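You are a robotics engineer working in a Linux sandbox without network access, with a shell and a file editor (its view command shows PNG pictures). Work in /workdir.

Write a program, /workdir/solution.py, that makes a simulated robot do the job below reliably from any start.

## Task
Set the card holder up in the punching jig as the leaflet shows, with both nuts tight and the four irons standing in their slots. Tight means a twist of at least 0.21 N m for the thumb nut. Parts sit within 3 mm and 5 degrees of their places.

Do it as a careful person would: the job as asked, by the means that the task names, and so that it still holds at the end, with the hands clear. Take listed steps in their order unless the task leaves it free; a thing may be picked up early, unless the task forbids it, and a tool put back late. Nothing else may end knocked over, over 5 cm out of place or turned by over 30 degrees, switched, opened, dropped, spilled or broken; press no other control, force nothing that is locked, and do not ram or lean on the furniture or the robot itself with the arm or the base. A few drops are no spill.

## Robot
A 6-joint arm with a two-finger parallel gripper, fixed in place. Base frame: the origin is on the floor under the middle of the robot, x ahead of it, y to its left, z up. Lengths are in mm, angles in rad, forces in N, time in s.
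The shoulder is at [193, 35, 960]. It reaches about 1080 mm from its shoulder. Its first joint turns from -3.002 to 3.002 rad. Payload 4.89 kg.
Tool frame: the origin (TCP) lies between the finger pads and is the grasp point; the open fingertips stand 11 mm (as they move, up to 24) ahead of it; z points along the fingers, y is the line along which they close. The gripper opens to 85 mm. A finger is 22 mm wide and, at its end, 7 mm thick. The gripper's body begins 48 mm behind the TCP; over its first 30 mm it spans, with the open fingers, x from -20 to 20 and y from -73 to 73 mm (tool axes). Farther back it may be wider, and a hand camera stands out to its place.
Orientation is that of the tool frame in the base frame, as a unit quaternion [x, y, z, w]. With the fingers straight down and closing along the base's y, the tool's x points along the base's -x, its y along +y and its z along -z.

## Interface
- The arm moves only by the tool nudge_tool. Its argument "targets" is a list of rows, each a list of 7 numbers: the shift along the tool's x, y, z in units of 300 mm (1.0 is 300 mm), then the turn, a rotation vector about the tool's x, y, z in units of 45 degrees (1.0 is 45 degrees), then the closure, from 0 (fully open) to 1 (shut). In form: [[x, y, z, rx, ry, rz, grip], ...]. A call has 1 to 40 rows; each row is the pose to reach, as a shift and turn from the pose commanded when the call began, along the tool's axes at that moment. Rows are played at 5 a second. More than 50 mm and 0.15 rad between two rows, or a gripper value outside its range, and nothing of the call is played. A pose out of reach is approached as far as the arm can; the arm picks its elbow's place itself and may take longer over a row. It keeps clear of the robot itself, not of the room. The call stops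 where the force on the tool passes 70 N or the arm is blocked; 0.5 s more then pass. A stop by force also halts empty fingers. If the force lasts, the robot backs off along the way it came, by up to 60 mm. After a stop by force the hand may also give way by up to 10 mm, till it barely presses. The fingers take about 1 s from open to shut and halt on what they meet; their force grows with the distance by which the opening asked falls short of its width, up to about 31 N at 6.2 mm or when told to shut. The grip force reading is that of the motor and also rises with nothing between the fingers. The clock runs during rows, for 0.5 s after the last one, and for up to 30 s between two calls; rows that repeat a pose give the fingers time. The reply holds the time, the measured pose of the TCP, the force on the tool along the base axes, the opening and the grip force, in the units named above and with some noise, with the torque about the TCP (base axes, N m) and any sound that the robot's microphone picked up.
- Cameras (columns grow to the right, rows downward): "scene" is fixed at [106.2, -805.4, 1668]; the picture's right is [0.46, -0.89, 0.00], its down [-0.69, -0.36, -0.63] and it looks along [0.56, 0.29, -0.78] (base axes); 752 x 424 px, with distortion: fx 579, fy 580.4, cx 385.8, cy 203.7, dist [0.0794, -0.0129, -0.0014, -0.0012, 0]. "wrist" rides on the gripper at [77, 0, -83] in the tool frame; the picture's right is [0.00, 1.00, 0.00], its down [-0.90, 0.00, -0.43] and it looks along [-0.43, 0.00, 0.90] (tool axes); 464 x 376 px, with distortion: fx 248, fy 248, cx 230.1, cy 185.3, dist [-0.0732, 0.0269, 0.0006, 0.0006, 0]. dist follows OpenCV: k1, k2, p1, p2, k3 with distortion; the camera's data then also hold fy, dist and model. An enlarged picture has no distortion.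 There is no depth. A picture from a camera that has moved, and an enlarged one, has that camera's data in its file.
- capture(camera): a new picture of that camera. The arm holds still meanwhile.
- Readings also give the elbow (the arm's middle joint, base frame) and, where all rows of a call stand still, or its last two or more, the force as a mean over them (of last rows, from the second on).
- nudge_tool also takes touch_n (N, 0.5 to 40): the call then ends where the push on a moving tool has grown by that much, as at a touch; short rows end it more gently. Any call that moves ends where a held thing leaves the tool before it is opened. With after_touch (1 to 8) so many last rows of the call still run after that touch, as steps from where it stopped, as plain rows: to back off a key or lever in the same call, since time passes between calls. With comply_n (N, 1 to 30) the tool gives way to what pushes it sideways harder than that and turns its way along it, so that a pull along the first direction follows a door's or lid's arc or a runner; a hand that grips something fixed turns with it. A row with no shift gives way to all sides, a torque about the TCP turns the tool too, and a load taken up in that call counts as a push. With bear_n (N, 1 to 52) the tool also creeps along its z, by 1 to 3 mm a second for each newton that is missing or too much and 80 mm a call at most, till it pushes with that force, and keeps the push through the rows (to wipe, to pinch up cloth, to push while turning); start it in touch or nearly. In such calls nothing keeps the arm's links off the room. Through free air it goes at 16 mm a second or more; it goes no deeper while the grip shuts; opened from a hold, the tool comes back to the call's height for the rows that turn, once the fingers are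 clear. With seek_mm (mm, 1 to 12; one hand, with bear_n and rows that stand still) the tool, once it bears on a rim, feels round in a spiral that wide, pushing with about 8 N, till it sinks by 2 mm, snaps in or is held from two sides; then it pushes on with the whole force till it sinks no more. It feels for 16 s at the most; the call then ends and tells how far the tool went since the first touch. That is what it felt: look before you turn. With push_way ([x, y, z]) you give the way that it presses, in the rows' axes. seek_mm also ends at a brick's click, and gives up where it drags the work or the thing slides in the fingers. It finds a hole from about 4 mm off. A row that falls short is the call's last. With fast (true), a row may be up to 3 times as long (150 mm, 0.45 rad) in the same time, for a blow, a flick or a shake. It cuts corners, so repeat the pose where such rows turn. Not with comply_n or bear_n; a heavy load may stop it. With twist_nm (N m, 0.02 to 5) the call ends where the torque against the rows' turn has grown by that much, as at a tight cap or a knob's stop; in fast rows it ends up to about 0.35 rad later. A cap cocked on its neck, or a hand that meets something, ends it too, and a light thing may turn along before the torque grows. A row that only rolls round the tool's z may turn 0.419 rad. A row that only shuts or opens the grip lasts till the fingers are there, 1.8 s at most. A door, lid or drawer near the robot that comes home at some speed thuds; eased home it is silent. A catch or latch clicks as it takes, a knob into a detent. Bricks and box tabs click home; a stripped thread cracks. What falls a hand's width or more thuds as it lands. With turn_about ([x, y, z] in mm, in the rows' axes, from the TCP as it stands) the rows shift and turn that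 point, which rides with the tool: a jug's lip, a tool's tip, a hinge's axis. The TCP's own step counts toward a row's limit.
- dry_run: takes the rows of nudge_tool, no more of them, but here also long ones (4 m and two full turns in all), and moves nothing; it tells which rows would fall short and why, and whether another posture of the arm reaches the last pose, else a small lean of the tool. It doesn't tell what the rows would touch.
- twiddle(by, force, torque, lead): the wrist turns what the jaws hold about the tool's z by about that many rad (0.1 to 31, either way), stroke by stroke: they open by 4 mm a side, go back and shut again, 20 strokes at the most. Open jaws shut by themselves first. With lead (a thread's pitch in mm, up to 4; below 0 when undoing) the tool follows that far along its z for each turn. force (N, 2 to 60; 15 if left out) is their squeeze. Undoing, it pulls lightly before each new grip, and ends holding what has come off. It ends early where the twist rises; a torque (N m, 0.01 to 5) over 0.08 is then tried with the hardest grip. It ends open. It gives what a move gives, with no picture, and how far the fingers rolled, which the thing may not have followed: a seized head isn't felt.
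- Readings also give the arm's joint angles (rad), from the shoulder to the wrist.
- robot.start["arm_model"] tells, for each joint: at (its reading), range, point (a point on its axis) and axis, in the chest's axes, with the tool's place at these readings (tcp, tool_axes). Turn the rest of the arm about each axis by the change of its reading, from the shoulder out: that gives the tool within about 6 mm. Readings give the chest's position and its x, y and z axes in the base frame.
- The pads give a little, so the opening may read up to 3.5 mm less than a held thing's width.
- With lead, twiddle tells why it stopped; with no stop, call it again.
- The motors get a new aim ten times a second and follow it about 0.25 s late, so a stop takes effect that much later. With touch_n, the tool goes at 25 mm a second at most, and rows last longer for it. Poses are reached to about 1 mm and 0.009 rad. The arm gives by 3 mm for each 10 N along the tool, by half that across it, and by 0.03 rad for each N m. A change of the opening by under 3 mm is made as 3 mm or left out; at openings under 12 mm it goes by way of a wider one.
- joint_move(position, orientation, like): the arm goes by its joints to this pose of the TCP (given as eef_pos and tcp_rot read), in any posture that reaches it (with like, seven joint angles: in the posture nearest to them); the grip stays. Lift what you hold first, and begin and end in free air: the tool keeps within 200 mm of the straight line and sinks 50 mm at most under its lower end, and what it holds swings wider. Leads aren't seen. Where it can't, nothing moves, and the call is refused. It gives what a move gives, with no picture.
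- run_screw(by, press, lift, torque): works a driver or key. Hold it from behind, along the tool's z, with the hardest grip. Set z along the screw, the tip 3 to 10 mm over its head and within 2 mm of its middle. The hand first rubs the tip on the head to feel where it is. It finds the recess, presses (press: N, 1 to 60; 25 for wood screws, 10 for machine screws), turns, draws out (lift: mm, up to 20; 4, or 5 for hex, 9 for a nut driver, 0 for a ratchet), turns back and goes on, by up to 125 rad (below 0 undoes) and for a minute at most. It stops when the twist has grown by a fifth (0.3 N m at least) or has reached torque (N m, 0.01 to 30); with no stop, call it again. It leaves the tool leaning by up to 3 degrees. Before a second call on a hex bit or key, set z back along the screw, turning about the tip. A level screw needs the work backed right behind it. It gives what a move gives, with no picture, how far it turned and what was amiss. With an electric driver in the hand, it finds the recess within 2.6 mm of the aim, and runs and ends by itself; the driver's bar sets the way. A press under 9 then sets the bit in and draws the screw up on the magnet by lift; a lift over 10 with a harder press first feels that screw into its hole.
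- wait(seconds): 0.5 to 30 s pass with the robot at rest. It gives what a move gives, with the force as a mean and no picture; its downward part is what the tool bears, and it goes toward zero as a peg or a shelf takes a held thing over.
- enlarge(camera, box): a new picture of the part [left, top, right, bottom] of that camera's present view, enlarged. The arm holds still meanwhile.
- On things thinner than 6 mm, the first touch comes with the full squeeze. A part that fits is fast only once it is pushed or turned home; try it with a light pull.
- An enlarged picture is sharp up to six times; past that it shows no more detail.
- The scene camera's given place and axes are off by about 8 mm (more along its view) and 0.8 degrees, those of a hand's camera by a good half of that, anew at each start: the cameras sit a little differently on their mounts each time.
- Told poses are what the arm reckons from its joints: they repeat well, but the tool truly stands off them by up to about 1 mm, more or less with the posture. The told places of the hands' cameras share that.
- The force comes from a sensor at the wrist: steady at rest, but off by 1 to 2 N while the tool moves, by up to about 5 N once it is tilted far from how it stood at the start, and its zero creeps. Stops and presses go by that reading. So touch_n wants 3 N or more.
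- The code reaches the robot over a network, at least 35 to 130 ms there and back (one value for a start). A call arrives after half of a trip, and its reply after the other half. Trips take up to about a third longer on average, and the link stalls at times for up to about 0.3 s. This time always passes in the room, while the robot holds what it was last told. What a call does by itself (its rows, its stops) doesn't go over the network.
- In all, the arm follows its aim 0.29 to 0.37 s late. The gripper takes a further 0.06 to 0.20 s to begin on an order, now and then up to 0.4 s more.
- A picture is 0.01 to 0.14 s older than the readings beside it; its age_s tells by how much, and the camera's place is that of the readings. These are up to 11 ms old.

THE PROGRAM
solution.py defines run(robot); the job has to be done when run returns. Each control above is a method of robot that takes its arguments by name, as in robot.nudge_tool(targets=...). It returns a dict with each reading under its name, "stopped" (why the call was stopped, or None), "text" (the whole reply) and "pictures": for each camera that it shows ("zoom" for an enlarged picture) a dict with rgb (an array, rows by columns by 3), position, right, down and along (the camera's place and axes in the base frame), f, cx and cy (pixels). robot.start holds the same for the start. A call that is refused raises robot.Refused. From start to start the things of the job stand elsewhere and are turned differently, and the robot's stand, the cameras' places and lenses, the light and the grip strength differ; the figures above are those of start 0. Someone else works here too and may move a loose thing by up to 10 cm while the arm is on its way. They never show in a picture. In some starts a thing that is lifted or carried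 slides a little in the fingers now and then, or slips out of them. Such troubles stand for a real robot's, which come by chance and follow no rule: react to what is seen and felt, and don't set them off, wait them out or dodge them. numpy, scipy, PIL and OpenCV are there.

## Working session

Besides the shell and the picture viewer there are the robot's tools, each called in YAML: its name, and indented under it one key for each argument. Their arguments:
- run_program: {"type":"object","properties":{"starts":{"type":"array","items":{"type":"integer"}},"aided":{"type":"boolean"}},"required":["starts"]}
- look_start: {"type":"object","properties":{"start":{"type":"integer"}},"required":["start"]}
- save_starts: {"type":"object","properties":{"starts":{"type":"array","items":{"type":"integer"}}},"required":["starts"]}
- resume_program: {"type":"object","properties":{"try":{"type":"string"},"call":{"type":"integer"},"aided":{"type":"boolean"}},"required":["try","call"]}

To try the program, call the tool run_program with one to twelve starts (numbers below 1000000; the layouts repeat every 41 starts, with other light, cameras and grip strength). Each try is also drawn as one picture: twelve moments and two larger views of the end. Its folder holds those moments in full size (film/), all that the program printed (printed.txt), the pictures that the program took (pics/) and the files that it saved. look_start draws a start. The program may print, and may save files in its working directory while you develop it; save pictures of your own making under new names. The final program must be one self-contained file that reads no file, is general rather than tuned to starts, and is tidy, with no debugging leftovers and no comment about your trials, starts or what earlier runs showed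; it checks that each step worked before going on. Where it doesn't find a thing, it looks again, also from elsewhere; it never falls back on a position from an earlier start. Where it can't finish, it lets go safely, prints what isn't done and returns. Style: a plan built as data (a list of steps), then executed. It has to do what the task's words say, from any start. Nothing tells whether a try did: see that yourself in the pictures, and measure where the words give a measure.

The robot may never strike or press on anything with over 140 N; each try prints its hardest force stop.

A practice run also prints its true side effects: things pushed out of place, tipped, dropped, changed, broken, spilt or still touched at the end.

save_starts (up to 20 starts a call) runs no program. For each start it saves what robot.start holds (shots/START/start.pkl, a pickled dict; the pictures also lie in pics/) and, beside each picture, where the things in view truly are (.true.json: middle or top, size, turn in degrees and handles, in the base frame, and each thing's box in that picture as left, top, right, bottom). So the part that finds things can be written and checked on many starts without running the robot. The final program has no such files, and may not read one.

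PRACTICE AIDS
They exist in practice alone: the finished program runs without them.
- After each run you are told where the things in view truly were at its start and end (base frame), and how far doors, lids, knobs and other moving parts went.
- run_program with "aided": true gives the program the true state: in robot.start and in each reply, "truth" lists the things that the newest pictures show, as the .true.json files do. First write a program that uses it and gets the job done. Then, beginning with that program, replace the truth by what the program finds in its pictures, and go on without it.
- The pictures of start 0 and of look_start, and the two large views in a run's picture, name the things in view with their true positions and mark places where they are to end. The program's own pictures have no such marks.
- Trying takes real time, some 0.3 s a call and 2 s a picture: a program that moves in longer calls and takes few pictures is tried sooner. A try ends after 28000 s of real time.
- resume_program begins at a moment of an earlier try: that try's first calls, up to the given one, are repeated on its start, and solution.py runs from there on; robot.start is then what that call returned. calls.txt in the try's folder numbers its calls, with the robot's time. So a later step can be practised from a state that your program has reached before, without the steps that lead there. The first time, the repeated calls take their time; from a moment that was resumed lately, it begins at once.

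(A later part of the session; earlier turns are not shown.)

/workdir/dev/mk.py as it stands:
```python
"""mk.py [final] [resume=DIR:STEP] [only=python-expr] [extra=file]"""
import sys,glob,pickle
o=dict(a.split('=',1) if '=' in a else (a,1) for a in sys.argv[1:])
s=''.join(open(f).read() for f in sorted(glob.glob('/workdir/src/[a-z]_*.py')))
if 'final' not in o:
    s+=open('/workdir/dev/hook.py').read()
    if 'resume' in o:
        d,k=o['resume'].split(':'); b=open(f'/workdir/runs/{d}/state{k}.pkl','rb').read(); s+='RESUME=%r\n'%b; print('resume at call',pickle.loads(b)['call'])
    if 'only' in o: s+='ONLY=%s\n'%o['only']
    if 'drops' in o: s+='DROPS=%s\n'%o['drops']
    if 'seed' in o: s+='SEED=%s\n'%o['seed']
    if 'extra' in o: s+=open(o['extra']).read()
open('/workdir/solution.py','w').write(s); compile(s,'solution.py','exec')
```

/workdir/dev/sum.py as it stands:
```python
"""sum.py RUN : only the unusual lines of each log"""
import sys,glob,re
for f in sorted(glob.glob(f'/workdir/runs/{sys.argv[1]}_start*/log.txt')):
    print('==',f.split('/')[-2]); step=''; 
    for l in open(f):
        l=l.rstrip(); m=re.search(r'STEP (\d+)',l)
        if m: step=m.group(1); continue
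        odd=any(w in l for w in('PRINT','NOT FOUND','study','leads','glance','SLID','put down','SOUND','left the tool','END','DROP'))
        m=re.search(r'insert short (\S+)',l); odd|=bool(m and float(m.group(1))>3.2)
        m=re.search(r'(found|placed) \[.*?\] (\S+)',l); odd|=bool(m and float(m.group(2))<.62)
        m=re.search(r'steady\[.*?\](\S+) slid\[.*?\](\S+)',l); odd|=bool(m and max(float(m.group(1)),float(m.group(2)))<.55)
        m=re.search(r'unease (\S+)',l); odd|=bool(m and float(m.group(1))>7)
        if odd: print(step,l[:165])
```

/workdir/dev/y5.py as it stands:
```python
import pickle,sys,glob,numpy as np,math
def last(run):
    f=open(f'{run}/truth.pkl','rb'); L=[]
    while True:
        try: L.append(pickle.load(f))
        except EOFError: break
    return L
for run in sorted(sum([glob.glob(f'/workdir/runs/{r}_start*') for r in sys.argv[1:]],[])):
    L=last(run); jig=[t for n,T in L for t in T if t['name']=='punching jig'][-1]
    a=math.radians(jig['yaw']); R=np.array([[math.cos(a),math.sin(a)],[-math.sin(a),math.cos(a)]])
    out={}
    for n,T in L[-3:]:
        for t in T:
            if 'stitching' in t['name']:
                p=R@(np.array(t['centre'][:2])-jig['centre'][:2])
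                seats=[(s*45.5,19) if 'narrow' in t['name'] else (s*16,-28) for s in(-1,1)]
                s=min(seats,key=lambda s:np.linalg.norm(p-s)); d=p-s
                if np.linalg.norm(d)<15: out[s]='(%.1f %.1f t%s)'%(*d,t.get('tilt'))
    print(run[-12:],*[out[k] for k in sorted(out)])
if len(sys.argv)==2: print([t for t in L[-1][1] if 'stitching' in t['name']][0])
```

run_program:
  starts: [86,127,133,138,140,141,124,132]
  aided: true

```text
start 86: the program ran to its end; ended at 1122 s after 537 calls; force stops 0; side effects: none; picture: runs/046_start86/film.png
truly, at the start (base frame, mm): punching jig middle [640.0, -359.0, 775.0], turned -8.0 degrees; punching pad middle [629.0, 50.0, 760.0], turned -85.0 degrees; tan back panel middle [635.0, -75.0, 764.0], turned -89.0 degrees; brown pocket panel middle [642.0, -200.0, 764.0], turned -84.0 degrees; clear guide plate middle [614.0, -593.0, 779.0], turned -91.0 degrees; fibre washer middle [540.0, -546.0, 765.0], turned -91.0 degrees; fibre washer middle [539.0, -596.0, 765.0], turned -91.0 degrees; narrow stitching iron middle [532.0, -736.0, 807.0], turned -91.0 degrees; narrow stitching iron middle [534.0, -646.0, 807.0], turned -91.0 degrees; wide stitching iron middle [531.0, -781.0, 807.0], turned -91.0 degrees; wide stitching iron middle [533.0, -691.0, 807.0], turned -91.0 degrees; thumb nut middle [616.0, -713.0, 770.0], turned -91.0 degrees; thumb nut middle [615.0, -773.0, 770.0], turned -91.0 degrees; leather tray middle [635.0, -75.0, 756.0], turned -87.0 degrees; double-sided tape roll middle [891.0, 106.0, 758.0], turned -90.0 degrees; lining cloth middle [952.0, -6.0, 756.0], its own corners [[790.0, 176.0, 750.0], [761.0, 20.0, 750.0], [1022.0, -188.0, 751.0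], [1117.0, 15.0, 756.0]], 100% lying open
truly, at the end (base frame, mm): punching jig middle [640.0, -359.0, 775.0], turned -9.0 degrees; punching pad middle [640.0, -359.0, 769.0], turned -9.0 degrees; tan back panel middle [640.0, -358.0, 775.0], turned -8.0 degrees; brown pocket panel middle [638.0, -373.0, 777.0], turned -8.0 degrees; clear guide plate middle [641.0, -359.0, 798.0], turned -9.0 degrees; fibre washer middle [584.0, -364.0, 785.0], turned -130.0 degrees; fibre washer middle [692.0, -381.0, 785.0], turned -98.0 degrees; narrow stitching iron middle [689.0, -348.0, 828.0], turned -99.0 degrees; narrow stitching iron middle [600.0, -333.0, 828.0], turned -99.0 degrees; wide stitching iron middle [652.0, -388.0, 830.0], turned -8.0 degrees; wide stitching iron middle [621.0, -383.0, 830.0], turned -9.0 degrees; thumb nut middle [584.0, -365.0, 803.0], turned -92.0 degrees; thumb nut middle [692.0, -381.0, 803.0], turned -108.0 degrees; iron tray middle [586.0, -663.0, 765.0], turned -92.0 degrees; tape backing scrap middle [938.0, -451.0, 750.0], its own corners [[922.0, -449.0, 750.0], [923.0, -458.0, 750.0], [952.0, -453.0, 750.0], [950.0, -446.0, 750.0]], 100% lying open; leather tray middle [635.0, -75.0, 756.0], turned -87.0 degrees

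start 127: the program ran to its end; ended at 1050 s after 511 calls; force stops 0; side effects: none; picture: runs/046_start127/film.png
truly, at the start (base frame, mm): punching jig middle [640.0, -359.0, 775.0], turned -9.0 degrees; punching pad middle [629.0, 50.0, 760.0], turned -85.0 degrees; tan back panel middle [635.0, -75.0, 764.0], turned -89.0 degrees; brown pocket panel middle [642.0, -200.0, 764.0], turned -84.0 degrees; clear guide plate middle [614.0, -593.0, 779.0], turned -91.0 degrees; fibre washer middle [540.0, -547.0, 765.0], turned -91.0 degrees; fibre washer middle [539.0, -597.0, 765.0], turned -91.0 degrees; narrow stitching iron middle [532.0, -736.0, 807.0], turned -91.0 degrees; narrow stitching iron middle [533.0, -646.0, 807.0], turned -91.0 degrees; wide stitching iron middle [531.0, -781.0, 807.0], turned -91.0 degrees; wide stitching iron middle [532.0, -691.0, 807.0], turned -91.0 degrees; thumb nut middle [616.0, -713.0, 770.0], turned -91.0 degrees; thumb nut middle [615.0, -773.0, 770.0], turned -91.0 degrees; leather tray middle [635.0, -75.0, 756.0], turned -87.0 degrees
truly, at the end (base frame, mm): punching jig middle [640.0, -359.0, 775.0], turned -8.0 degrees; punching pad middle [640.0, -359.0, 769.0], turned -8.0 degrees; tan back panel middle [641.0, -359.0, 775.0], turned -9.0 degrees; brown pocket panel middle [637.0, -373.0, 777.0], turned -9.0 degrees; clear guide plate middle [641.0, -359.0, 798.0], turned -8.0 degrees; fibre washer middle [692.0, -381.0, 785.0], turned -109.0 degrees; narrow stitching iron middle [689.0, -348.0, 828.0], turned -98.0 degrees; narrow stitching iron middle [600.0, -335.0, 828.0], turned -98.0 degrees; wide stitching iron middle [653.0, -389.0, 830.0], turned -8.0 degrees;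 wide stitching iron middle [620.0, -387.0, 830.0], turned -8.0 degrees; thumb nut middle [584.0, -365.0, 803.0], turned -91.0 degrees; thumb nut middle [692.0, -381.0, 803.0], turned -105.0 degrees; iron tray middle [580.0, -663.0, 765.0], turned -91.0 degrees; tape backing scrap middle [938.0, -451.0, 750.0], its own corners [[921.0, -450.0, 750.0], [923.0, -458.0, 750.0], [952.0, -453.0, 750.0], [950.0, -446.0, 750.0]], 100% lying open; leather tray middle [635.0, -75.0, 756.0], turned -87.0 degrees; pencil middle [974.0, -438.0, 754.0], turned -176.0 degrees

start 133: the program ran to its end; ended at 1097 s after 547 calls; force stops 0; side effects: none; picture: runs/046_start133/film.png
truly, at the start (base frame, mm): punching jig middle [670.0, -10.0, 775.0], turned -90.0 degrees; punching pad middle [610.0, 433.0, 760.0], turned -96.0 degrees; tan back panel middle [593.0, 309.0, 764.0], turned -100.0 degrees; brown pocket panel middle [575.0, 185.0, 764.0], turned -95.0 degrees; clear guide plate middle [627.0, -239.0, 779.0], turned -94.0 degrees; fibre washer middle [556.0, -188.0, 765.0], turned -94.0 degrees; fibre washer middle [552.0, -238.0, 765.0], turned -94.0 degrees; narrow stitching iron middle [538.0, -378.0, 807.0], turned -94.0 degrees; narrow stitching iron middle [545.0, -288.0, 807.0], turned -94.0 degrees; wide stitching iron middle [535.0, -423.0, 807.0], turned -94.0 degrees; wide stitching iron middle [541.0, -333.0, 807.0], turned -94.0 degrees; thumb nut middle [624.0, -359.0, 770.0], turned -94.0 degrees; thumb nut middle [620.0, -419.0, 770.0], turned -94.0 degrees; leather tray middle [593.0, 309.0, 756.0], turned -98.0 degrees; clear ruler middle [950.0, 212.0, 752.0], turned 151.0 degrees; leather card holder middle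 [956.0, 117.0, 751.0], turned -69.0 degrees
truly, at the end (base frame, mm): punching jig middle [670.0, -10.0, 775.0], turned -90.0 degrees; punching pad middle [670.0, -11.0, 769.0], turned 90.0 degrees; tan back panel middle [670.0, -11.0, 775.0], turned 90.0 degrees; brown pocket panel middle [656.0, -11.0, 777.0], turned -90.0 degrees; clear guide plate middle [670.0, -10.0, 798.0], turned -90.0 degrees; fibre washer middle [655.0, -65.0, 785.0], turned -29.0 degrees; narrow stitching iron middle [689.0, -54.0, 828.0], turned 0.0 degrees; narrow stitching iron middle [690.0, 36.0, 828.0], turned 0.0 degrees; wide stitching iron middle [644.0, -26.0, 830.0], turned -90.0 degrees; wide stitching iron middle [643.0, 6.0, 830.0], turned -90.0 degrees; thumb nut middle [656.0, 45.0, 803.0], turned -27.0 degrees; thumb nut middle [656.0, -65.0, 803.0], turned -8.0 degrees; iron tray middle [589.0, -306.0, 765.0], turned -95.0 degrees; tape backing scrap middle [938.0, -101.0, 750.0], its own corners [[921.0, -100.0, 750.0], [923.0, -108.0, 750.0], [952.0, -103.0, 750.0], [950.0, -96.0, 750.0]], 100% lying open; pencil middle [974.0, -88.0, 754.0], turned -176.0 degrees; leather tray middle [593.0, 309.0, 756.0], turned -98.0 degrees

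start 138: the program ran to its end; ended at 1112 s after 543 calls; force stops 0; side effects: none; picture: runs/046_start138/film.png
truly, at the start (base frame, mm): punching jig middle [670.0, -260.0, 775.0], turned -90.0 degrees; punching pad middle [596.0, 164.0, 760.0], turned -92.0 degrees; tan back panel middle [588.0, 39.0, 764.0], turned -96.0 degrees; brown pocket panel middle [580.0, -86.0, 764.0], turned -91.0 degrees; clear guide plate middle [605.0, -453.0, 779.0], turned -88.0 degrees; fibre washer middle [528.0, -411.0, 765.0], turned -88.0 degrees; fibre washer middle [530.0, -461.0, 765.0], turned -88.0 degrees; narrow stitching iron middle [532.0, -601.0, 807.0], turned -88.0 degrees; narrow stitching iron middle [528.0, -511.0, 807.0], turned -88.0 degrees; wide stitching iron middle [534.0, -646.0, 807.0], turned -88.0 degrees; wide stitching iron middle [530.0, -556.0, 807.0], turned -88.0 degrees; thumb nut middle [615.0, -573.0, 770.0], turned -88.0 degrees; thumb nut middle [618.0, -633.0, 770.0], turned -88.0 degrees; leather tray middle [588.0, 39.0, 756.0], turned -94.0 degrees
truly, at the end (base frame, mm): punching jig middle [670.0, -260.0, 775.0], turned -90.0 degrees; punching pad middle [670.0, -260.0, 769.0], turned 90.0 degrees; tan back panel middle [671.0, -261.0, 775.0], turned -90.0 degrees; brown pocket panel middle [656.0, -260.0, 777.0], turned -90.0 degrees; clear guide plate middle [670.0, -261.0, 798.0], turned -90.0 degrees; fibre washer middle [656.0, -315.0, 785.0], turned -29.0 degrees; narrow stitching iron middle [689.0, -305.0, 828.0], turned 0.0 degrees; narrow stitching iron middle [689.0, -214.0, 828.0], turned 0.0 degrees; wide stitching iron middle [643.0, -277.0, 830.0], turned -90.0 degrees; wide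 stitching iron middle [643.0, -245.0, 830.0], turned -90.0 degrees; thumb nut middle [656.0, -206.0, 803.0], turned -25.0 degrees; thumb nut middle [656.0, -315.0, 803.0], turned 7.0 degrees; iron tray middle [577.0, -524.0, 765.0], turned -88.0 degrees; tape backing scrap middle [938.0, -351.0, 750.0], its own corners [[921.0, -350.0, 750.0], [923.0, -358.0, 750.0], [952.0, -353.0, 750.0], [950.0, -346.0, 750.0]], 100% lying open; leather tray middle [588.0, 39.0, 756.0], turned -94.0 degrees; pencil middle [974.0, -338.0, 754.0], turned -176.0 degrees

start 140: the program ran to its end; ended at 1136 s after 593 calls; force stops 0; side effects: none; picture: runs/046_start140/film.png
truly, at the start (base frame, mm): punching jig middle [665.0, -220.0, 775.0], turned -34.0 degrees; punching pad middle [591.0, 250.0, 760.0], turned -92.0 degrees; tan back panel middle [582.0, 125.0, 764.0], turned -96.0 degrees; brown pocket panel middle [573.0, 1.0, 764.0], turned -91.0 degrees; clear guide plate middle [566.0, -433.0, 779.0], turned -92.0 degrees; fibre washer middle [492.0, -386.0, 765.0], turned -92.0 degrees; fibre washer middle [490.0, -435.0, 765.0], turned -92.0 degrees; narrow stitching iron middle [481.0, -575.0, 807.0], turned -92.0 degrees; narrow stitching iron middle [485.0, -485.0, 807.0], turned -92.0 degrees; wide stitching iron middle [480.0, -620.0, 807.0], turned -92.0 degrees; wide stitching iron middle [483.0, -530.0, 807.0], turned -92.0 degrees; thumb nut middle [566.0, -553.0, 770.0], turned -92.0 degrees; thumb nut middle [564.0, -613.0, 770.0], turned -92.0 degrees; iron tray middle [533.0, -502.0, 765.0], turned -92.0 degrees
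truly, at the end (base frame, mm): punching jig middle [665.0, -220.0, 775.0], turned -34.0 degrees; punching pad middle [665.0, -220.0, 769.0], turned 146.0 degrees; tan back panel middle [665.0, -219.0, 775.0], turned -34.0 degrees; brown pocket panel middle [657.0, -232.0, 777.0], turned -34.0 degrees; clear guide plate middle [665.0, -220.0, 798.0], turned -34.0 degrees; fibre washer middle [702.0, -263.0, 785.0], turned 57.0 degrees; narrow stitching iron middle [713.0, -230.0, 828.0], turned 56.0 degrees; narrow stitching iron middle [637.0, -179.0, 828.0], turned 56.0 degrees; wide stitching iron middle [663.0, -252.0, 830.0], turned -34.0 degrees; wide stitching iron middle [637.0, -234.0, 830.0], turned -34.0 degrees; thumb nut middle [612.0, -201.0, 803.0], turned 33.0 degrees; thumb nut middle [702.0, -262.0, 803.0], turned 48.0 degrees; tape backing scrap middle [888.0, -301.0, 750.0], its own corners [[872.0, -299.0, 750.0], [873.0, -308.0, 750.0], [902.0, -303.0, 750.0], [900.0, -296.0, 750.0]], 100% lying open; pencil middle [924.0, -288.0, 754.0], turned -176.0 degrees; mallet middle [881.0, -396.0, 757.0], turned -177.0 degrees; iron tray middle [531.0, -502.0, 765.0], turned -92.0 degrees
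lay the punching pad: the arm stopped: stopped in row 15: the held thing left the tool; the commanded pose is now the measured one

start 141: the program ran to its end; ended at 1285 s after 674 calls; force stops 0; side effects: none; picture: runs/046_start141/film.png
truly, at the start (base frame, mm): punching jig middle [720.0, -260.0, 775.0], turned -90.0 degrees; punching pad middle [611.0, 197.0, 760.0], turned -82.0 degrees; tan back panel middle [625.0, 72.0, 764.0], turned -86.0 degrees; brown pocket panel middle [639.0, -52.0, 764.0], turned -81.0 degrees; clear guide plate middle [647.0, -461.0, 779.0], turned -90.0 degrees; fibre washer middle [572.0, -416.0, 765.0], turned -90.0 degrees; fibre washer middle [572.0, -466.0, 765.0], turned -90.0 degrees; narrow stitching iron middle [568.0, -606.0, 807.0], turned -90.0 degrees; narrow stitching iron middle [568.0, -516.0, 807.0], turned -90.0 degrees; wide stitching iron middle [568.0, -651.0, 807.0], turned -90.0 degrees; wide stitching iron middle [568.0, -561.0, 807.0], turned -90.0 degrees; thumb nut middle [652.0, -581.0, 770.0], turned -90.0 degrees; thumb nut middle [653.0, -641.0, 770.0], turned -90.0 degrees; iron tray middle [617.0, -531.0, 765.0], turned -90.0 degrees
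truly, at the end (base frame, mm): punching jig middle [721.0, -260.0, 775.0], turned -90.0 degrees; punching pad middle [721.0, -260.0, 769.0], turned -90.0 degrees; tan back panel middle [721.0, -261.0, 775.0], turned -90.0 degrees; brown pocket panel middle [706.0, -260.0, 777.0], turned -90.0 degrees; clear guide plate middle [721.0, -260.0, 798.0], turned -90.0 degrees; fibre washer middle [706.0, -315.0, 785.0], turned -29.0 degrees; narrow stitching iron middle [740.0, -305.0, 828.0], turned 0.0 degrees; narrow stitching iron middle [740.0, -214.0, 828.0], turned 0.0 degrees; wide stitching iron middle [694.0, -276.0, 830.0], turned -90.0 degrees; wide stitching iron middle [694.0, -244.0, 830.0], turned -90.0 degrees; thumb nut middle [706.0, -205.0, 803.0], turned -24.0 degrees; thumb nut middle [707.0, -315.0, 803.0], turned -22.0 degrees; iron tray middle [616.0, -531.0, 765.0], turned -90.0 degrees; tape backing scrap middle [988.0, -351.0, 750.0], its own corners [[972.0, -349.0, 750.0], [973.0, -358.0, 750.0], [1002.0, -353.0, 750.0], [1000.0, -346.0, 750.0]], 100% lying open; pencil middle [1024.0, -338.0, 754.0], turned -176.0 degrees; leather card holder middle [1006.0, -132.0, 751.0], turned -69.0 degrees

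start 124: the program ran to its end; ended at 1355 s after 728 calls; force stops 0; side effects: none; picture: runs/046_start124/film.png
truly, at the start (base frame, mm): punching jig middle [670.0, -310.0, 775.0], turned -90.0 degrees; punching pad middle [638.0, 118.0, 760.0], turned -88.0 degrees; tan back panel middle [637.0, -7.0, 764.0], turned -92.0 degrees; brown pocket panel middle [637.0, -132.0, 764.0], turned -87.0 degrees; clear guide plate middle [611.0, -510.0, 779.0], turned -89.0 degrees; fibre washer middle [536.0, -466.0, 765.0], turned -89.0 degrees; fibre washer middle [536.0, -516.0, 765.0], turned -89.0 degrees; narrow stitching iron middle [534.0, -656.0, 807.0], turned -89.0 degrees; narrow stitching iron middle [533.0, -566.0, 807.0], turned -89.0 degrees; wide stitching iron middle [534.0, -701.0, 807.0], turned -89.0 degrees; wide stitching iron middle [533.0, -611.0, 807.0], turned -89.0 degrees; thumb nut middle [617.0, -630.0, 770.0], turned -89.0 degrees; thumb nut middle [618.0, -690.0, 770.0], turned -89.0 degrees; iron tray middle [582.0, -580.0, 765.0], turned -89.0 degrees
truly, at the end (base frame, mm): punching jig middle [670.0, -310.0, 775.0], turned -90.0 degrees; punching pad middle [670.0, -310.0, 769.0], turned -90.0 degrees; tan back panel middle [671.0, -310.0, 775.0], turned -90.0 degrees; brown pocket panel middle [656.0, -310.0, 777.0], turned -90.0 degrees; clear guide plate middle [671.0, -310.0, 798.0], turned -90.0 degrees; fibre washer middle [655.0, -365.0, 785.0], turned -48.0 degrees; narrow stitching iron middle [690.0, -355.0, 828.0], turned 0.0 degrees; narrow stitching iron middle [690.0, -264.0, 828.0], turned 0.0 degrees; wide stitching iron middle [644.0, -326.0, 830.0], turned -90.0 degrees;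 wide stitching iron middle [644.0, -295.0, 830.0], turned -90.0 degrees; thumb nut middle [656.0, -255.0, 803.0], turned -24.0 degrees; thumb nut middle [656.0, -365.0, 803.0], turned 2.0 degrees; iron tray middle [580.0, -580.0, 765.0], turned -90.0 degrees; tape backing scrap middle [938.0, -401.0, 750.0], its own corners [[922.0, -399.0, 750.0], [923.0, -408.0, 750.0], [952.0, -403.0, 750.0], [950.0, -396.0, 750.0]], 100% lying open; leather tray middle [637.0, -7.0, 756.0], turned -90.0 degrees; pencil middle [974.0, -388.0, 754.0], turned -176.0 degrees
lay the punching pad: the punching pad does not go onto its seat
lay the punching pad: the punching pad has left the fingers
stand the right wide stitching iron: the arm stopped: stopped in row 5: the held thing left the tool; the commanded pose is now the measured one

start 132: the program ran to its end; ended at 1169 s after 560 calls; force stops 0; side effects: none; picture: runs/046_start132/film.png
truly, at the start (base frame, mm): punching jig middle [770.0, -310.0, 775.0], turned -90.0 degrees; punching pad middle [711.0, 136.0, 760.0], turned -80.0 degrees; tan back panel middle [728.0, 12.0, 764.0], turned -84.0 degrees; brown pocket panel middle [745.0, -112.0, 764.0], turned -79.0 degrees; clear guide plate middle [706.0, -491.0, 779.0], turned -89.0 degrees; fibre washer middle [630.0, -447.0, 765.0], turned -89.0 degrees; fibre washer middle [631.0, -497.0, 765.0], turned -89.0 degrees; narrow stitching iron middle [628.0, -637.0, 807.0], turned -89.0 degrees; narrow stitching iron middle [627.0, -547.0, 807.0], turned -89.0 degrees; wide stitching iron middle [629.0, -682.0, 807.0], turned -89.0 degrees; wide stitching iron middle [628.0, -592.0, 807.0], turned -89.0 degrees; thumb nut middle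 [712.0, -611.0, 770.0], turned -89.0 degrees; thumb nut middle [713.0, -671.0, 770.0], turned -89.0 degrees
truly, at the end (base frame, mm): punching jig middle [770.0, -310.0, 775.0], turned -90.0 degrees; punching pad middle [770.0, -310.0, 769.0], turned -90.0 degrees; tan back panel middle [770.0, -309.0, 775.0], turned -90.0 degrees; brown pocket panel middle [756.0, -309.0, 777.0], turned -90.0 degrees; clear guide plate middle [770.0, -310.0, 798.0], turned -90.0 degrees; fibre washer middle [755.0, -364.0, 785.0], turned -30.0 degrees; narrow stitching iron middle [789.0, -357.0, 828.0], turned 0.0 degrees; narrow stitching iron middle [789.0, -263.0, 828.0], turned 0.0 degrees; wide stitching iron middle [743.0, -325.0, 830.0], turned -90.0 degrees; wide stitching iron middle [743.0, -293.0, 830.0], turned -90.0 degrees; thumb nut middle [756.0, -255.0, 803.0], turned -23.0 degrees; thumb nut middle [756.0, -364.0, 803.0], turned 7.0 degrees; iron tray middle [675.0, -562.0, 765.0], turned -90.0 degrees; tape backing scrap middle [1038.0, -401.0, 750.0], its own corners [[1022.0, -399.0, 750.0], [1023.0, -408.0, 750.0], [1052.0, -403.0, 750.0], [1050.0, -396.0, 750.0]], 100% lying open; pencil middle [1074.0, -388.0, 754.0], turned -176.0 degrees; leather tray middle [728.0, 12.0, 756.0], turned -82.0 degrees
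```

```bash
cd /workdir && python3 dev/mk.py final && python3 dev/sum.py 046 | cut -c1-150 | head -150
```

```text
== 046_start124
1  45   71s  held SLID steady[-3.5 -2.3 0.3 y0.7 t1.7]0.57 slid[-0.0 0.2 -1.8 y-0.7 t2.4]0.51 gap 64.0 T[-0.5 -1.4 -2. ] y0 t0
1  48   80s  insert short 4.1 [0.3 0.1] [0.2, 0.5, 0.5]
1  58   97s  insert short 4.2 [0.4 0.2] [0.5, -0.2, 1.3]
1  69  111s  insert short 35.4 [0.3 0.8] [-0.7, 1.0, 0.0]
1  85  135s  insert short 3.9 [ 0.3 -0.4] [-0.1, 0.0, 1.2]
1  97  155s  insert short 3.7 [-0.4  0.5] [0.0, 0.6, 0.8]
1 108  173s  insert short 3.6 [1.2 0. ] [0.8, 0.0, 0.9]
1 119  187s  insert short 36.5 [0.1 0.1] [0.1, 0.3, 1.5]
1 128  201s  insert short 4.2 [ 0.3 -1.5] [2.0, -2.0, 0.6]
1 138  213s  insert short 36.9 [ 0.2 -0.2] [-0.1, 0.7, 1.8]
1 155  234s  insert short 39.6 [-0.  -0.7] [-0.5, -1.1, 0.3]
1 156  235s PRINT lay the punching pad: the punching pad does not go onto its seat
1 168  254s  insert short 3.8 [0.2 0.2] [-0.5, -0.1, 0.8]
1 181  275s  insert short 3.6 [0.6 0.1] [-0.4, 0.4, 1.1]
1 192  289s  insert short 35.0 [0.2 1.3] [-0.1, 4.1, 1.7]
1 212  321s  insert short 6.8 [-0.3  0.2] [-0.8, 0.9, -0.2]
1 220  334s  insert short 8.1 [ 1.4 -0.1] [1.1, 1.1, -0.6]
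1 230  347s  insert short 36.7 [ 0.6 -0.1] [-0.2, 1.9, 2.5]
1 243  362s    STOP nudge_tool stopped in row 4: the held thing left the tool; the commanded pose is  [670.3, -305.5, 826.6]
1 245  368s PRINT lay the punching pad: the punching pad has left the fingers
1 253  379s  study [669.8 -309.3 773.6 y-89.9 t0.0] -> OK [669.4 -309.6 773.6 y-90.0 t0.3] 0.85 T[-0.4 -0.4  0.4] y-0 t0
5 322  486s  glance punching jig 0.32 [0.8 0.4 0.0 y-0.1 t0.0]
6 336  507s  glance iron tray 0.58 [-3.8 -0.6 0.0 y-0.1 t0.0]
7 365  550s  glance iron tray 0.66 [-4.1 -0.6 0.0 y-0.1 t0.0]
7 377  567s  held SLID steady[-0.2 -0.0 -0.1 y0.0 t0.1]0.49 slid[0.1 0.0 -0.8 y0.0 t0.6]0.79 gap 17.5 T[-1.  -0.3  0.2] y-50 t0
8 391  589s  glance iron tray 0.66 [-4.7 -0.1 0.0 y-0.0 t0.0]
10 434  756s  glance iron tray 0.81 [-4.3 0.2 0.0 y-0.1 t0.0]
21 692 1297s    STOP nudge_tool stopped in row 5: the held thing left the tool; the commanded pose is  [532.6, -700.7, 890.1]
21 692 1297s PRINT stand the right wide stitching iron: the arm stopped: stopped in row 5: the held thing left the tool; the commanded pose is now the
21 700 1306s  study [533.0 -700.4 859.9 y-89.8 t0.0] -> OK [533.0 -700.2 860.5 y-89.5 t0.3] 0.86 T[-0.2 -0.7 -0.5] y-0 t0
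21 728 1355s END real 1490s
== 046_start127
5 108  177s  glance iron tray 0.68 [-5.5 1.0 0.0 y0.2 t0.0]
6 132  214s  glance iron tray 0.52 [-6.5 0.7 0.0 y0.1 t0.0]
7 152  244s  glance iron tray 0.81 [-6.6 1.0 0.0 y0.2 t0.0]
8 176  280s  glance iron tray 0.77 [-7.5 1.8 0.0 y-0.0 t0.0]
10 222  455s  glance iron tray 0.57 [-6.7 1.0 0.0 y0.3 t0.0]
21 511 1050s END real 1261s
== 046_start132
1  44   77s  glance punching jig 0.28 [-0.6 -0.0 0.0 y0.1 t0.0]
2  65  114s  glance punching jig 0.32 [-0.1 -0.0 0.0 y0.0 t0.0]
2  70  123s  insert short 4.2 [0.2 0.1] [0.0, -0.1, 1.0]
2  75  129s  glance punching jig 0.27 [-0.4 -0.0 0.0 y-0.1 t0.0]
5 128  217s  glance punching jig 0.34 [0.2 0.5 0.0 y0.2 t0.0]
6 171  286s  insert short 6.0 [0.7 0.3] [0.8, 0.1, 0.1]
8 212  352s  glance punching jig 0.60 [-0.6 0.1 40.1 y-0.0 t0.0]
10 253  522s  glance iron tray 0.70 [-3.0 1.6 0.0 y-0.4 t0.0]
21 560 1169s END real 1337s
== 046_start133
1  52   82s  glance punching jig 0.28 [-0.6 0.1 0.0 y-0.1 t0.0]
2  79  127s  glance punching jig 0.25 [-0.3 0.4 0.0 y0.3 t0.0]
3 100  159s  glance punching jig 0.26 [-0.7 -0.1 0.0 y-0.1 t0.0]
5 139  221s  glance punching jig 0.30 [0.3 -0.2 0.0 y-0.1 t0.0]
21 547 1097s END real 1281s
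== 046_start138
5 122  203s  glance punching jig 0.32 [0.0 0.2 0.0 y0.0 t0.0]
20 495 1032s  held SLID steady[-1.5 0.8 -0.0 y-0.0 t0.5]0.92 slid[0.1 0.8 -1.7 y0.0 t0.5]0.88 gap 7.9 T[-0.1  0.7  2.5] y-0 t0
21 543 1112s END real 1292s
== 046_start140
1  45   73s    STOP nudge_tool stopped in row 15: the held thing left the tool; the commanded pose is [681.3, -101.7, 830.8]
1  45   73s PRINT lay the punching pad: the arm stopped: stopped in row 15: the held thing left the tool; the commanded pose is now the measured one
1  53   82s  study [665.0 -219.9 774.2 y-33.8 t0.0] -> no [691.1 -213.3 779.5 y-39.0 t17.1] 0.29 T[ -8.4 177.7 -19.7] y7 t5
1  59   86s  leads 684,-40,t0 683,-40,t0 624,-191,t0 706,-51,t0
1  65   92s  study [684.1 -39.8 768.2 y-30.9 t0.0] -> OK [683.6 -37.3 766.3 y-32.3 t5.6] 0.75 T[-0.1  0.4 -6.3] y0 t5
3 136  200s  insert short 6.8 [-0.1  0.2] [-0.1, 0.1, 0.0]
5 173  254s  glance punching jig 0.24 [0.1 0.4 0.0 y-0.7 t0.0]
7 232  344s  insert short 14.5 [0.1 0.6] [0.1, -1.0, -0.5]
21 585 1120s  held SLID steady[-1.5 -0.3 -0.1 y-0.0 t1.5]0.98 slid[-0.2 -0.3 -1.7 y-0.0 t1.0]0.98 gap 8.0 T[-0.1 -0.7 -0.5] y-0 t0
21 593 1136s END real 1304s
== 046_start141
1  52   85s  glance punching jig 0.33 [-0.4 0.0 0.0 y0.3 t0.0]
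5 136  224s  glance punching jig 0.34 [0.3 0.0 0.0 y-0.0 t0.0]
6 150  245s  glance iron tray 0.53 [-3.5 0.1 0.0 y0.1 t0.0]
7 175  284s  glance iron tray 0.69 [-3.7 -0.2 0.0 y0.1 t0.0]
8 199  322s  glance iron tray 0.66 [-3.1 0.6 0.0 y0.1 t0.0]
21 674 1285s END real 1457s
== 046_start86
6 133  218s  glance iron tray 0.57 [-3.8 -0.3 0.0 y-0.3 t0.0]
6 143  234s  glance punching jig 0.84 [1.0 -0.7 40.1 y-0.0 t0.0]
7 160  259s  glance iron tray 0.69 [-4.2 -0.3 0.0 y-0.3 t0.0]
8 183  295s  glance iron tray 0.67 [-4.5 0.7 0.0 y-0.2 t0.0]
10 233  493s  glance iron tray 0.70 [-4.1 0.4 0.0 y-0.2 t0.0]
20 476 1022s  NOT FOUND [542.1 -691.5 860.6 y-91.3 t0.0] 0.92 T[-3.1 -0.5 -0.6] y0 t2
21 537 1122s END real 1303s
```

```bash
cd /workdir && sed -i 's/9<=int(m.group(2))<=16/9<=int(m.group(2))<=18/' dev/y7.py && python3 dev/y7.py 046 | grep -v "S9\|S10\|S11" | cut -c1-200; python3 dev/y5.py 046
```

```text
046_start124 
   S12 M0.06 (L-15/4 R130/5) M0.01 (L-146/4 R130/5) M0.05 (L82/3 R130/5) !r21 M-0.09 
   S13 (L-24/3 R130/5) M0.04 (L-24/3 R-2/4) M0.04 (L-24/3 R-134/4) M0.04 (L-23/3 R95/3) !r15 M-0.08 
   S14 (L-20/3 R22/3) !r5 M0.0 
   S15 (L-23/3 R22/3) !r26 M-0.04 
   S16 (L-23/3 R8/3) !r4 M-0.16 
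   S17 (L-24/3 R8/3) !r7 M0.0 
   S18 (L-24/3 R2/3)
046_start127 
   S12 M0.03 (L-124/4 R-25/4) M0.04 (L103/4 R-25/4) M0.03 (L-28/3 R-25/4) !r12 M-0.04 
   S13 (L-86/3 R-25/4) M0.03 (L-86/3 R-157/4) M0.02 (L-86/3 R71/3) M0.03 (L-85/3 R-58/3) !r8 M-0.09 
   S14 (L-85/3 R-93/3) !r6 M-0.09 
   S15 (L-89/3 R-93/3) !r13 M-0.11 
   S16 (L-89/3 R-104/3) !r4 M-0.02 
   S17 (L-91/3 R-104/3) !r14 M-0.07 
   S18 (L-91/3 R-105/3)
046_start132 
   S12 M0.02 (L-81/4 R-149/5) M0.03 (L147/3 R-149/5) M0.02 (L16/3 R-149/5) !r7 M-0.06 
   S13 (L-14/3 R-149/5) M0.03 (L-14/3 R79/4) M0.03 (L-14/3 R-50/4) M0.04 (L-14/3 R178/3) M0.04 (L-14/3 R46/3) !r6 M-0.07 
   S14 (L-13/3 R22/3) !r10 M-0.15 
   S15 (L-22/3 R22/3) !r26 M-0.05 
   S16 (L-22/3 R9/3) !r4 M-0.1 
   S17 (L-23/3 R9/3) !r4 M-0.05 
   S18 (L-23/3 R7/3)
046_start133 
   S12 M0.04 (L-146/4 R67/4) M0.02 (L82/3 R67/4) !r21 M-0.07 
   S13 (L-25/3 R67/4) M0.04 (L-25/3 R-65/4) M0.04 (L-25/3 R163/3) M0.06 (L-22/3 R32/3) !r7 M-0.07 
   S14 (L-22/3 R6/3) !r4 M-0.02 
   S15 (L-24/3 R6/3) !r15 M-0.06 
   S16 (L-24/3 R-8/3) !r6 M0.03 
   S17 (L-27/3 R-8/3) !r15 M-0.07 
   S18
046_start138 
   S12 M0.04 (L-62/4 R-165/5) M0.04 (L165/4 R-165/5) M0.04 (L33/3 R-165/5) !r12 M-0.08 
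   S13 (L-22/3 R-165/5) M0.05 (L-22/3 R64/4) M0.04 (L-22/3 R-68/4) M0.03 (L-22/3 R160/3) M0.1 (L-20/3 R29/3) !r4 M-0.07 
   S14 (L-20/3 R17/3) !r31 M-0.05 
   S15 (L-25/3 R17/3) !r27 M-0.12 
   S16 (L-25/3 R9/3) !r5 M-0.09 
   S17 !r4 M0.0 
   S18 (L-25/3 R7/3)
046_start140 
   S12 M0.04 (L-91/4 R137/4) M0.05 (L138/3 R137/4) !r20 M-0.08 
   S13 (L33/3 R137/4) M0.04 (L33/3 R6/4) M0.03 (L33/3 R-125/4) M0.05 (L37/3 R103/3) !r8 M-0.09 
   S14 (L38/3 R66/3) !r5 M-0.06 
   S15 (L35/3 R66/3) !r19 M-0.05 
   S16 (L35/3 R47/3) !r4 M-0.09 
   S17 (L33/3 R47/3) !r4 M-0.21 
   S18 (L33/3 R48/3)
046_start141 
   S12 M0.04 (L34/7 R165/7) M0.04 (L-98/6 R165/7) M0.04 (L130/6 R165/7) M0.03 (L-1/5 R165/7) M0.03 (L-134/5 R165/7) M0.02 (L94/5 R165/7) M0.03 (L-38/4 R165/7) M0.02 (L-169/4 R165/7) M0.03 (L58/3 R165/
   S13 (L-20/3 R165/7) M0.03 (L-20/3 R34/7) M0.02 (L-20/3 R-98/6) M0.02 (L-20/3 R131/6) M0.02 (L-20/3 R-1/5) M0.03 (L-20/3 R-134/5) M0.02 (L-20/3 R95/5) M0.01 (L-20/3 R-37/4) M0.03 (L-20/3 R-169/4) M0
   S14 (L-17/3 R-11/3) !r8 M-0.16 
   S15 (L-23/3 R-11/3) !r11 M-0.17 
   S16 (L-23/3 R-21/3) !r4 M-0.19 
   S17 (L-24/3 R-21/3) !r4 M-0.15 
   S18 (L-24/3 R-22/3)
/046_start86 
   S12 M0.03 (L-147/4 R9/5) M0.04 (L82/3 R9/5) M0.04 (L-51/3 R9/5) !r9 M-0.07 
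   S13 (L-89/3 R9/5) M0.03 (L-89/3 R-123/4) M0.03 (L-89/3 R105/4) M0.05 (L-88/3 R-26/3) !r14 M-0.1 
   S14 (L-88/3 R-92/3) !r4 M-0.15 
   S15 (L-90/3 R-92/3) !r15 M-0.24 
   S16 (L-90/3 R-106/3) !r4 M-0.14 
   S17 (L-92/3 R-106/3) !r15 M-0.25 
   S18 (L-92/3 R-108/3)
046_start124 (-0.5 1.0 t1) (1.0 2.0 t2) (-0.0 2.0 t1) (-0.5 1.0 t1)
046_start127 (2.5 -0.8 t2) (0.1 -2.5 t3) (1.0 0.1 t1) (1.5 -1.3 t1)
046_start132 (-1.5 0.0 t1) (-1.0 1.0 t1) (-1.0 1.0 t1) (1.5 -0.0 t3)
046_start133 (-0.5 1.0 t1) (0.0 1.0 t1) (-0.0 2.0 t2) (-1.5 -0.0 t2)
046_start138 (-0.5 0.0 t2) (1.0 1.0 t1) (1.0 1.0 t1) (-0.5 -0.0 t1)
046_start140 (-0.6 -0.7 t1) (0.6 0.7 t2) (0.2 0.4 t1) (-0.1 -0.4 t1)
046_start141 (-0.5 0.0 t1) (0.0 1.0 t1) (-0.0 1.0 t1) (-0.5 -0.0 t1)
/046_start86 (1.9 0.4 t1) (1.0 1.3 t1) (0.4 1.2 t1) (1.2 -0.5 t1)
{'name': 'narrow stitching iron', 'centre': [689.0, -348.0, 828.0], 'size': [14.0, 8.0, 105.0], 'yaw': -99.0, 'tilt': 1, 'foot_top_z': [776.0, 881.0]}
```

```bash
cd /workdir && sed -n '/STEP 1 /,/STEP 2 /p' runs/046_start124/log.txt | cut -c1-175 | grep -v settle | head -50; echo; sed -n '/STEP 9 /,/STEP 10 /p;/STEP 11 /,/STEP 13 /p' runs/046_start141/log.txt | grep -v MOMENT| cut -c1-120; echo; sed -n '/STEP 18 /,$p' runs/046_start127/log.txt | cut -c1-175
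```

```text
 32   50s STEP 1 lay the punching pad (real 45s)
 36   57s  found [638.1 118.7 764.8 y-88.3 t0.0] 0.92 T[-0.1 -0.7  0.2] y0 t0
 45   71s  held SLID steady[-3.5 -2.3 0.3 y0.7 t1.7]0.57 slid[-0.0 0.2 -1.8 y-0.7 t2.4]0.51 gap 64.0 T[-0.5 -1.4 -2. ] y0 t0
 48   80s  insert short 4.1 [0.3 0.1] [0.2, 0.5, 0.5]
 53   85s  held  steady[-0.5 0.2 0.2 y0.0 t0.3]0.60 slid[-0.2 0.2 0.1 y-0.0 t0.1]0.60 gap 64.0 T[-0.1 -1.1 -3.7] y1 t2
 58   97s  insert short 4.2 [0.4 0.2] [0.5, -0.2, 1.3]
 64  103s  held  steady[0.0 -0.2 0.0 y0.1 t0.1]0.60 slid[0.0 -0.2 0.0 y0.1 t0.1]0.60 gap 64.0 T[-0.1 -1.8 -3.7] y1 t2
 69  111s  insert short 35.4 [0.3 0.8] [-0.7, 1.0, 0.0]
 74  114s  held  steady[0.0 -0.2 -0.4 y0.1 t0.6]0.63 slid[0.0 -0.2 -0.5 y0.1 t0.6]0.63 gap 64.0 T[-0.2 -1.3 -3.9] y1 t2
 85  135s  insert short 3.9 [ 0.3 -0.4] [-0.1, 0.0, 1.2]
 91  141s  held  steady[0.4 0.1 -0.1 y0.1 t0.0]0.63 slid[0.3 0.1 -0.1 y0.1 t0.0]0.60 gap 64.0 T[-0.  -0.7 -3.2] y1 t2
 97  155s  insert short 3.7 [-0.4  0.5] [0.0, 0.6, 0.8]
102  160s  held  steady[-0.0 0.0 -0.1 y-0.1 t0.2]0.68 slid[0.0 0.0 -0.1 y-0.1 t0.2]0.68 gap 64.0 T[-0.  -1.3 -3.6] y1 t2
108  173s  insert short 3.6 [1.2 0. ] [0.8, 0.0, 0.9]
114  179s  held  steady[0.0 -0.0 0.4 y-0.0 t0.3]0.71 slid[-0.0 -0.0 0.5 y-0.0 t0.3]0.71 gap 64.0 T[-0.5 -1.5 -3.8] y0 t2
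119  187s  insert short 36.5 [0.1 0.1] [0.1, 0.3, 1.5]
125  191s  held  steady[-0.3 -0.0 0.3 y-0.1 t0.2]0.68 slid[-0.2 -0.0 0.2 y-0.2 t0.2]0.66 gap 64.0 T[-0.4 -1.9 -4.4] y1 t2
128  201s  insert short 4.2 [ 0.3 -1.5] [2.0, -2.0, 0.6]
134  207s  held  steady[-0.1 -0.0 0.0 y0.1 t0.4]0.68 slid[-0.1 -0.0 0.0 y0.1 t0.4]0.69 gap 64.0 T[-0.3 -1.8 -4.2] y1 t2
138  213s  insert short 36.9 [ 0.2 -0.2] [-0.1, 0.7, 1.8]
145  219s  held  steady[-0.0 0.1 -0.1 y0.1 t0.2]0.60 slid[0.0 0.1 -0.1 y0.1 t0.2]0.61 gap 64.0 T[-0.6 -1.5 -4. ] y0 t2
155  234s  insert short 39.6 [-0.  -0.7] [-0.5, -1.1, 0.3]
156  235s PRINT lay the punching pad: the punching pad does not go onto its seat
162  240s  held  steady[0.4 -0.2 0.3 y-0.1 t0.5]0.66 slid[0.2 -0.2 0.4 y-0.1 t0.5]0.63 gap 64.0 T[-0.4 -1.4 -3.3] y1 t2
168  254s  insert short 3.8 [0.2 0.2] [-0.5, -0.1, 0.8]
173  259s  held  steady[-0.1 0.2 -0.3 y0.1 t0.3]0.65 slid[-0.1 0.2 -0.3 y0.0 t0.3]0.65 gap 64.0 T[-0.9 -1.5 -3. ] y1 t1
181  275s  insert short 3.6 [0.6 0.1] [-0.4, 0.4, 1.1]
187  281s  held  steady[0.0 -0.3 -0.3 y0.2 t0.1]0.63 slid[0.0 -0.3 -0.3 y0.2 t0.1]0.63 gap 64.0 T[ 0.1 -1.3 -3.4] y1 t1
192  289s  insert short 35.0 [0.2 1.3] [-0.1, 4.1, 1.7]
197  293s  held  steady[0.1 0.3 -0.4 y-0.1 t0.3]0.71 slid[0.1 0.3 -0.4 y-0.1 t0.4]0.73 gap 64.0 T[-0.2 -1.6 -2.8] y1 t2
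203  306s  insert short 3.0 [ 0.1 -0.5] [0.1, 0.3, 1.7]
209  312s  held  steady[0.1 0.1 0.2 y-0.0 t0.4]0.66 slid[0.0 0.1 0.3 y0.0 t0.5]0.66 gap 64.0 T[-0.6 -0.9 -3.1] y1 t1
212  321s  insert short 6.8 [-0.3  0.2] [-0.8, 0.9, -0.2]
217  326s  held  steady[-0.2 -0.1 -0.2 y0.0 t0.1]0.68 slid[-0.1 -0.1 -0.3 y0.0 t0.1]0.71 gap 64.0 T[ 0.3 -1.6 -2.4] y0 t1
220  334s  insert short 8.1 [ 1.4 -0.1] [1.1, 1.1, -0.6]
225  339s  held  steady[0.1 -0.3 0.3 y-0.0 t0.0]0.66 slid[0.0 -0.3 0.4 y-0.0 t0.1]0.71 gap 64.0 T[-0.7 -1.3 -2.5] y0 t1
230  347s  insert short 36.7 [ 0.6 -0.1] [-0.2, 1.9, 2.5]
237  353s  held  steady[0.2 0.1 -0.4 y-0.0 t0.4]0.63 slid[0.2 0.1 -0.4 y-0.0 t0.5]0.63 gap 64.0 T[-0.1 -0.6 -2.6] y1 t1
243  362s    STOP nudge_tool stopped in row 4: the held thing left the tool; the commanded pose is  [670.3, -305.5, 826.6]
245  368s PRINT lay the punching pad: the punching pad has left the fingers
253  379s  study [669.8 -309.3 773.6 y-89.9 t0.0] -> OK [669.4 -309.6 773.6 y-90.0 t0.3] 0.85 T[-0.4 -0.4  0.4] y-0 t0
253  379s STEP 2 lay the tan back panel (real 363s)

217  350s STEP 9 run down the left thumb nut (real 356s)
221  352s  nut rise 5.6 0.81 0.86 0.86
229  420s  nut rise 2.5 0.71 0.70 0.70
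229  420s STEP 10 start the right thumb nut (real 460s)
251  455s STEP 11 run down the right thumb nut (real 488s)
255  458s  nut rise 5.2 0.64 0.64 0.69
266  530s  nut rise 1.9 0.54 0.54 0.54
266  530s STEP 12 screw home the left thumb nut (real 576s)
270  534s  nut rise 3.6 0.76 0.78 0.85
282  558s  nut rise 3.3 0.76 0.74 0.77
294  582s  nut rise 2.7 0.75 0.75 0.75
308  609s  nut rise 2.4 0.69 0.73 0.79
319  632s  nut rise 1.9 0.72 0.72 0.73
330  655s  nut rise 1.2 0.77 0.77 0.77
341  678s  nut rise 0.9 0.79 0.73 0.76
352  700s  nut rise 0.5 0.83 0.83 0.75
364  724s  nut rise -0.0 0.74 0.74 0.10
375  747s  nut rise -0.2 0.75 0.76 0.09
383  766s    STOP nudge_tool stopped in row 16: the torque grew by the amount asked; the commanded  [707.2, -205.6, 830.
385  769s STEP 13 screw home the right thumb nut (real 873s)

404  877s STEP 18 stand the left narrow stitching iron (real 1073s)
408  883s  found [533.0 -646.5 860.6 y-91.3 t0.0] 1.00 T[-0.   0.5 -0.6] y0 t1
418  900s  held  steady[1.9 -0.1 0.0 y0.0 t1.6]0.95 slid[0.2 -0.1 1.8 y0.0 t0.8]0.98 gap 8.0 T[-0.1  0.4 -1.1] y0 t0
422  903s  held  steady[0.2 -0.0 0.0 y0.0 t0.2]0.89 slid[0.0 -0.0 0.2 y0.0 t0.1]0.89 gap 8.0 T[-0.7  0.8 -0.4] y0 t2
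428  916s  insert short 0.1 [-0.   0.3] [0.5, 0.4, 1.9]
429  917s  lean [-2.8, 0.3, 1.5] [-1.   0.5  0.1]
432  920s  placed [-0.2 -3.4 0.4 y0.0 t1.7] 0.98 T[ 1.4 -0.3 -0.4] y0 t2
432  920s STEP 19 stand the right narrow stitching iron (real 1116s)
435  925s  found [530.8 -736.3 860.6 y-91.2 t0.0] 1.00 T[ 0.2  0.3 -0.6] y0 t1
445  943s  held  steady[2.9 -0.1 0.0 y0.0 t2.0]0.88 slid[0.1 -0.0 2.8 y0.0 t0.6]0.86 gap 8.0 T[-0.2  1.1 -0.8] y0 t0
449  946s  held  steady[0.1 -0.3 0.0 y0.0 t0.3]0.92 slid[-0.1 -0.3 0.2 y0.0 t0.4]0.92 gap 8.0 T[-0.6  1.  -0.5] y0 t2
454  958s  insert short 0.0 [0.4 0. ] [-0.3, 1.2, 4.7]
455  959s  lean [-3.3, 1.3, 5.5] [-1.   0.1  2.3]
458  963s  placed [-0.6 -2.5 0.4 y0.4 t1.3] 1.00 T[ 0.5 -0.1 -0.4] y0 t1
458  963s STEP 20 stand the left wide stitching iron (real 1165s)
461  968s  found [530.7 -693.0 860.4 y-91.7 t0.0] 1.00 T[ 0.3  2.  -0.4] y1 t1
470  983s  held  steady[-0.3 0.4 -0.0 y-0.0 t0.5]0.94 slid[-0.0 0.4 -0.3 y0.0 t0.5]0.94 gap 8.0 T[-0.7  0.2 -0.5] y1 t1
474  986s  held  steady[-0.3 -0.0 -0.0 y-0.0 t0.1]0.78 slid[0.0 -0.0 -0.4 y-0.0 t0.2]0.80 gap 8.0 T[-0.6  0.5 -0.4] y-0 t0
479  997s  insert short -0.7 [-0.4 -0.2] [-0.4, 0.1, 4.4]
480  999s  lean [-0.2, -2.3, 5.4] [-0.2 -1.1  1.6]
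483 1002s  placed [0.4 -4.6 0.1 y0.2 t2.8] 0.95 T[-1.  -2.  -1.4] y0 t3
483 1002s STEP 21 stand the right wide stitching iron (real 1208s)
483 1002s  grasp unease 1.8 lean 0.12 wrist 0.4
486 1007s  found [527.7 -782.8 860.5 y-92.0 t0.0] 1.00 T[ 1.3  1.8 -0.5] y1 t1
497 1026s  held  steady[-0.4 0.7 -0.0 y-0.0 t0.2]0.94 slid[0.0 0.7 -0.4 y-0.0 t0.3]0.94 gap 8.0 T[-0.5  0.5  0.1] y1 t0
501 1032s  held  steady[1.7 -0.1 0.0 y-0.0 t2.0]0.77 slid[0.3 -0.0 1.2 y-0.0 t1.3]0.77 gap 8.0 T[-0.7  0.4 -0.7] y0 t0
506 1043s  insert short -0.3 [-0.1  0.1] [0.2, -0.5, 4.5]
507 1044s  lean [0.3, -2.2, 4.5] [-0.1 -1.   2. ]
510 1048s  placed [0.7 1.6 0.2 y0.4 t1.1] 0.98 T[ 0.4  1.  -1.4] y0 t1
511 1050s END real 1261s
```

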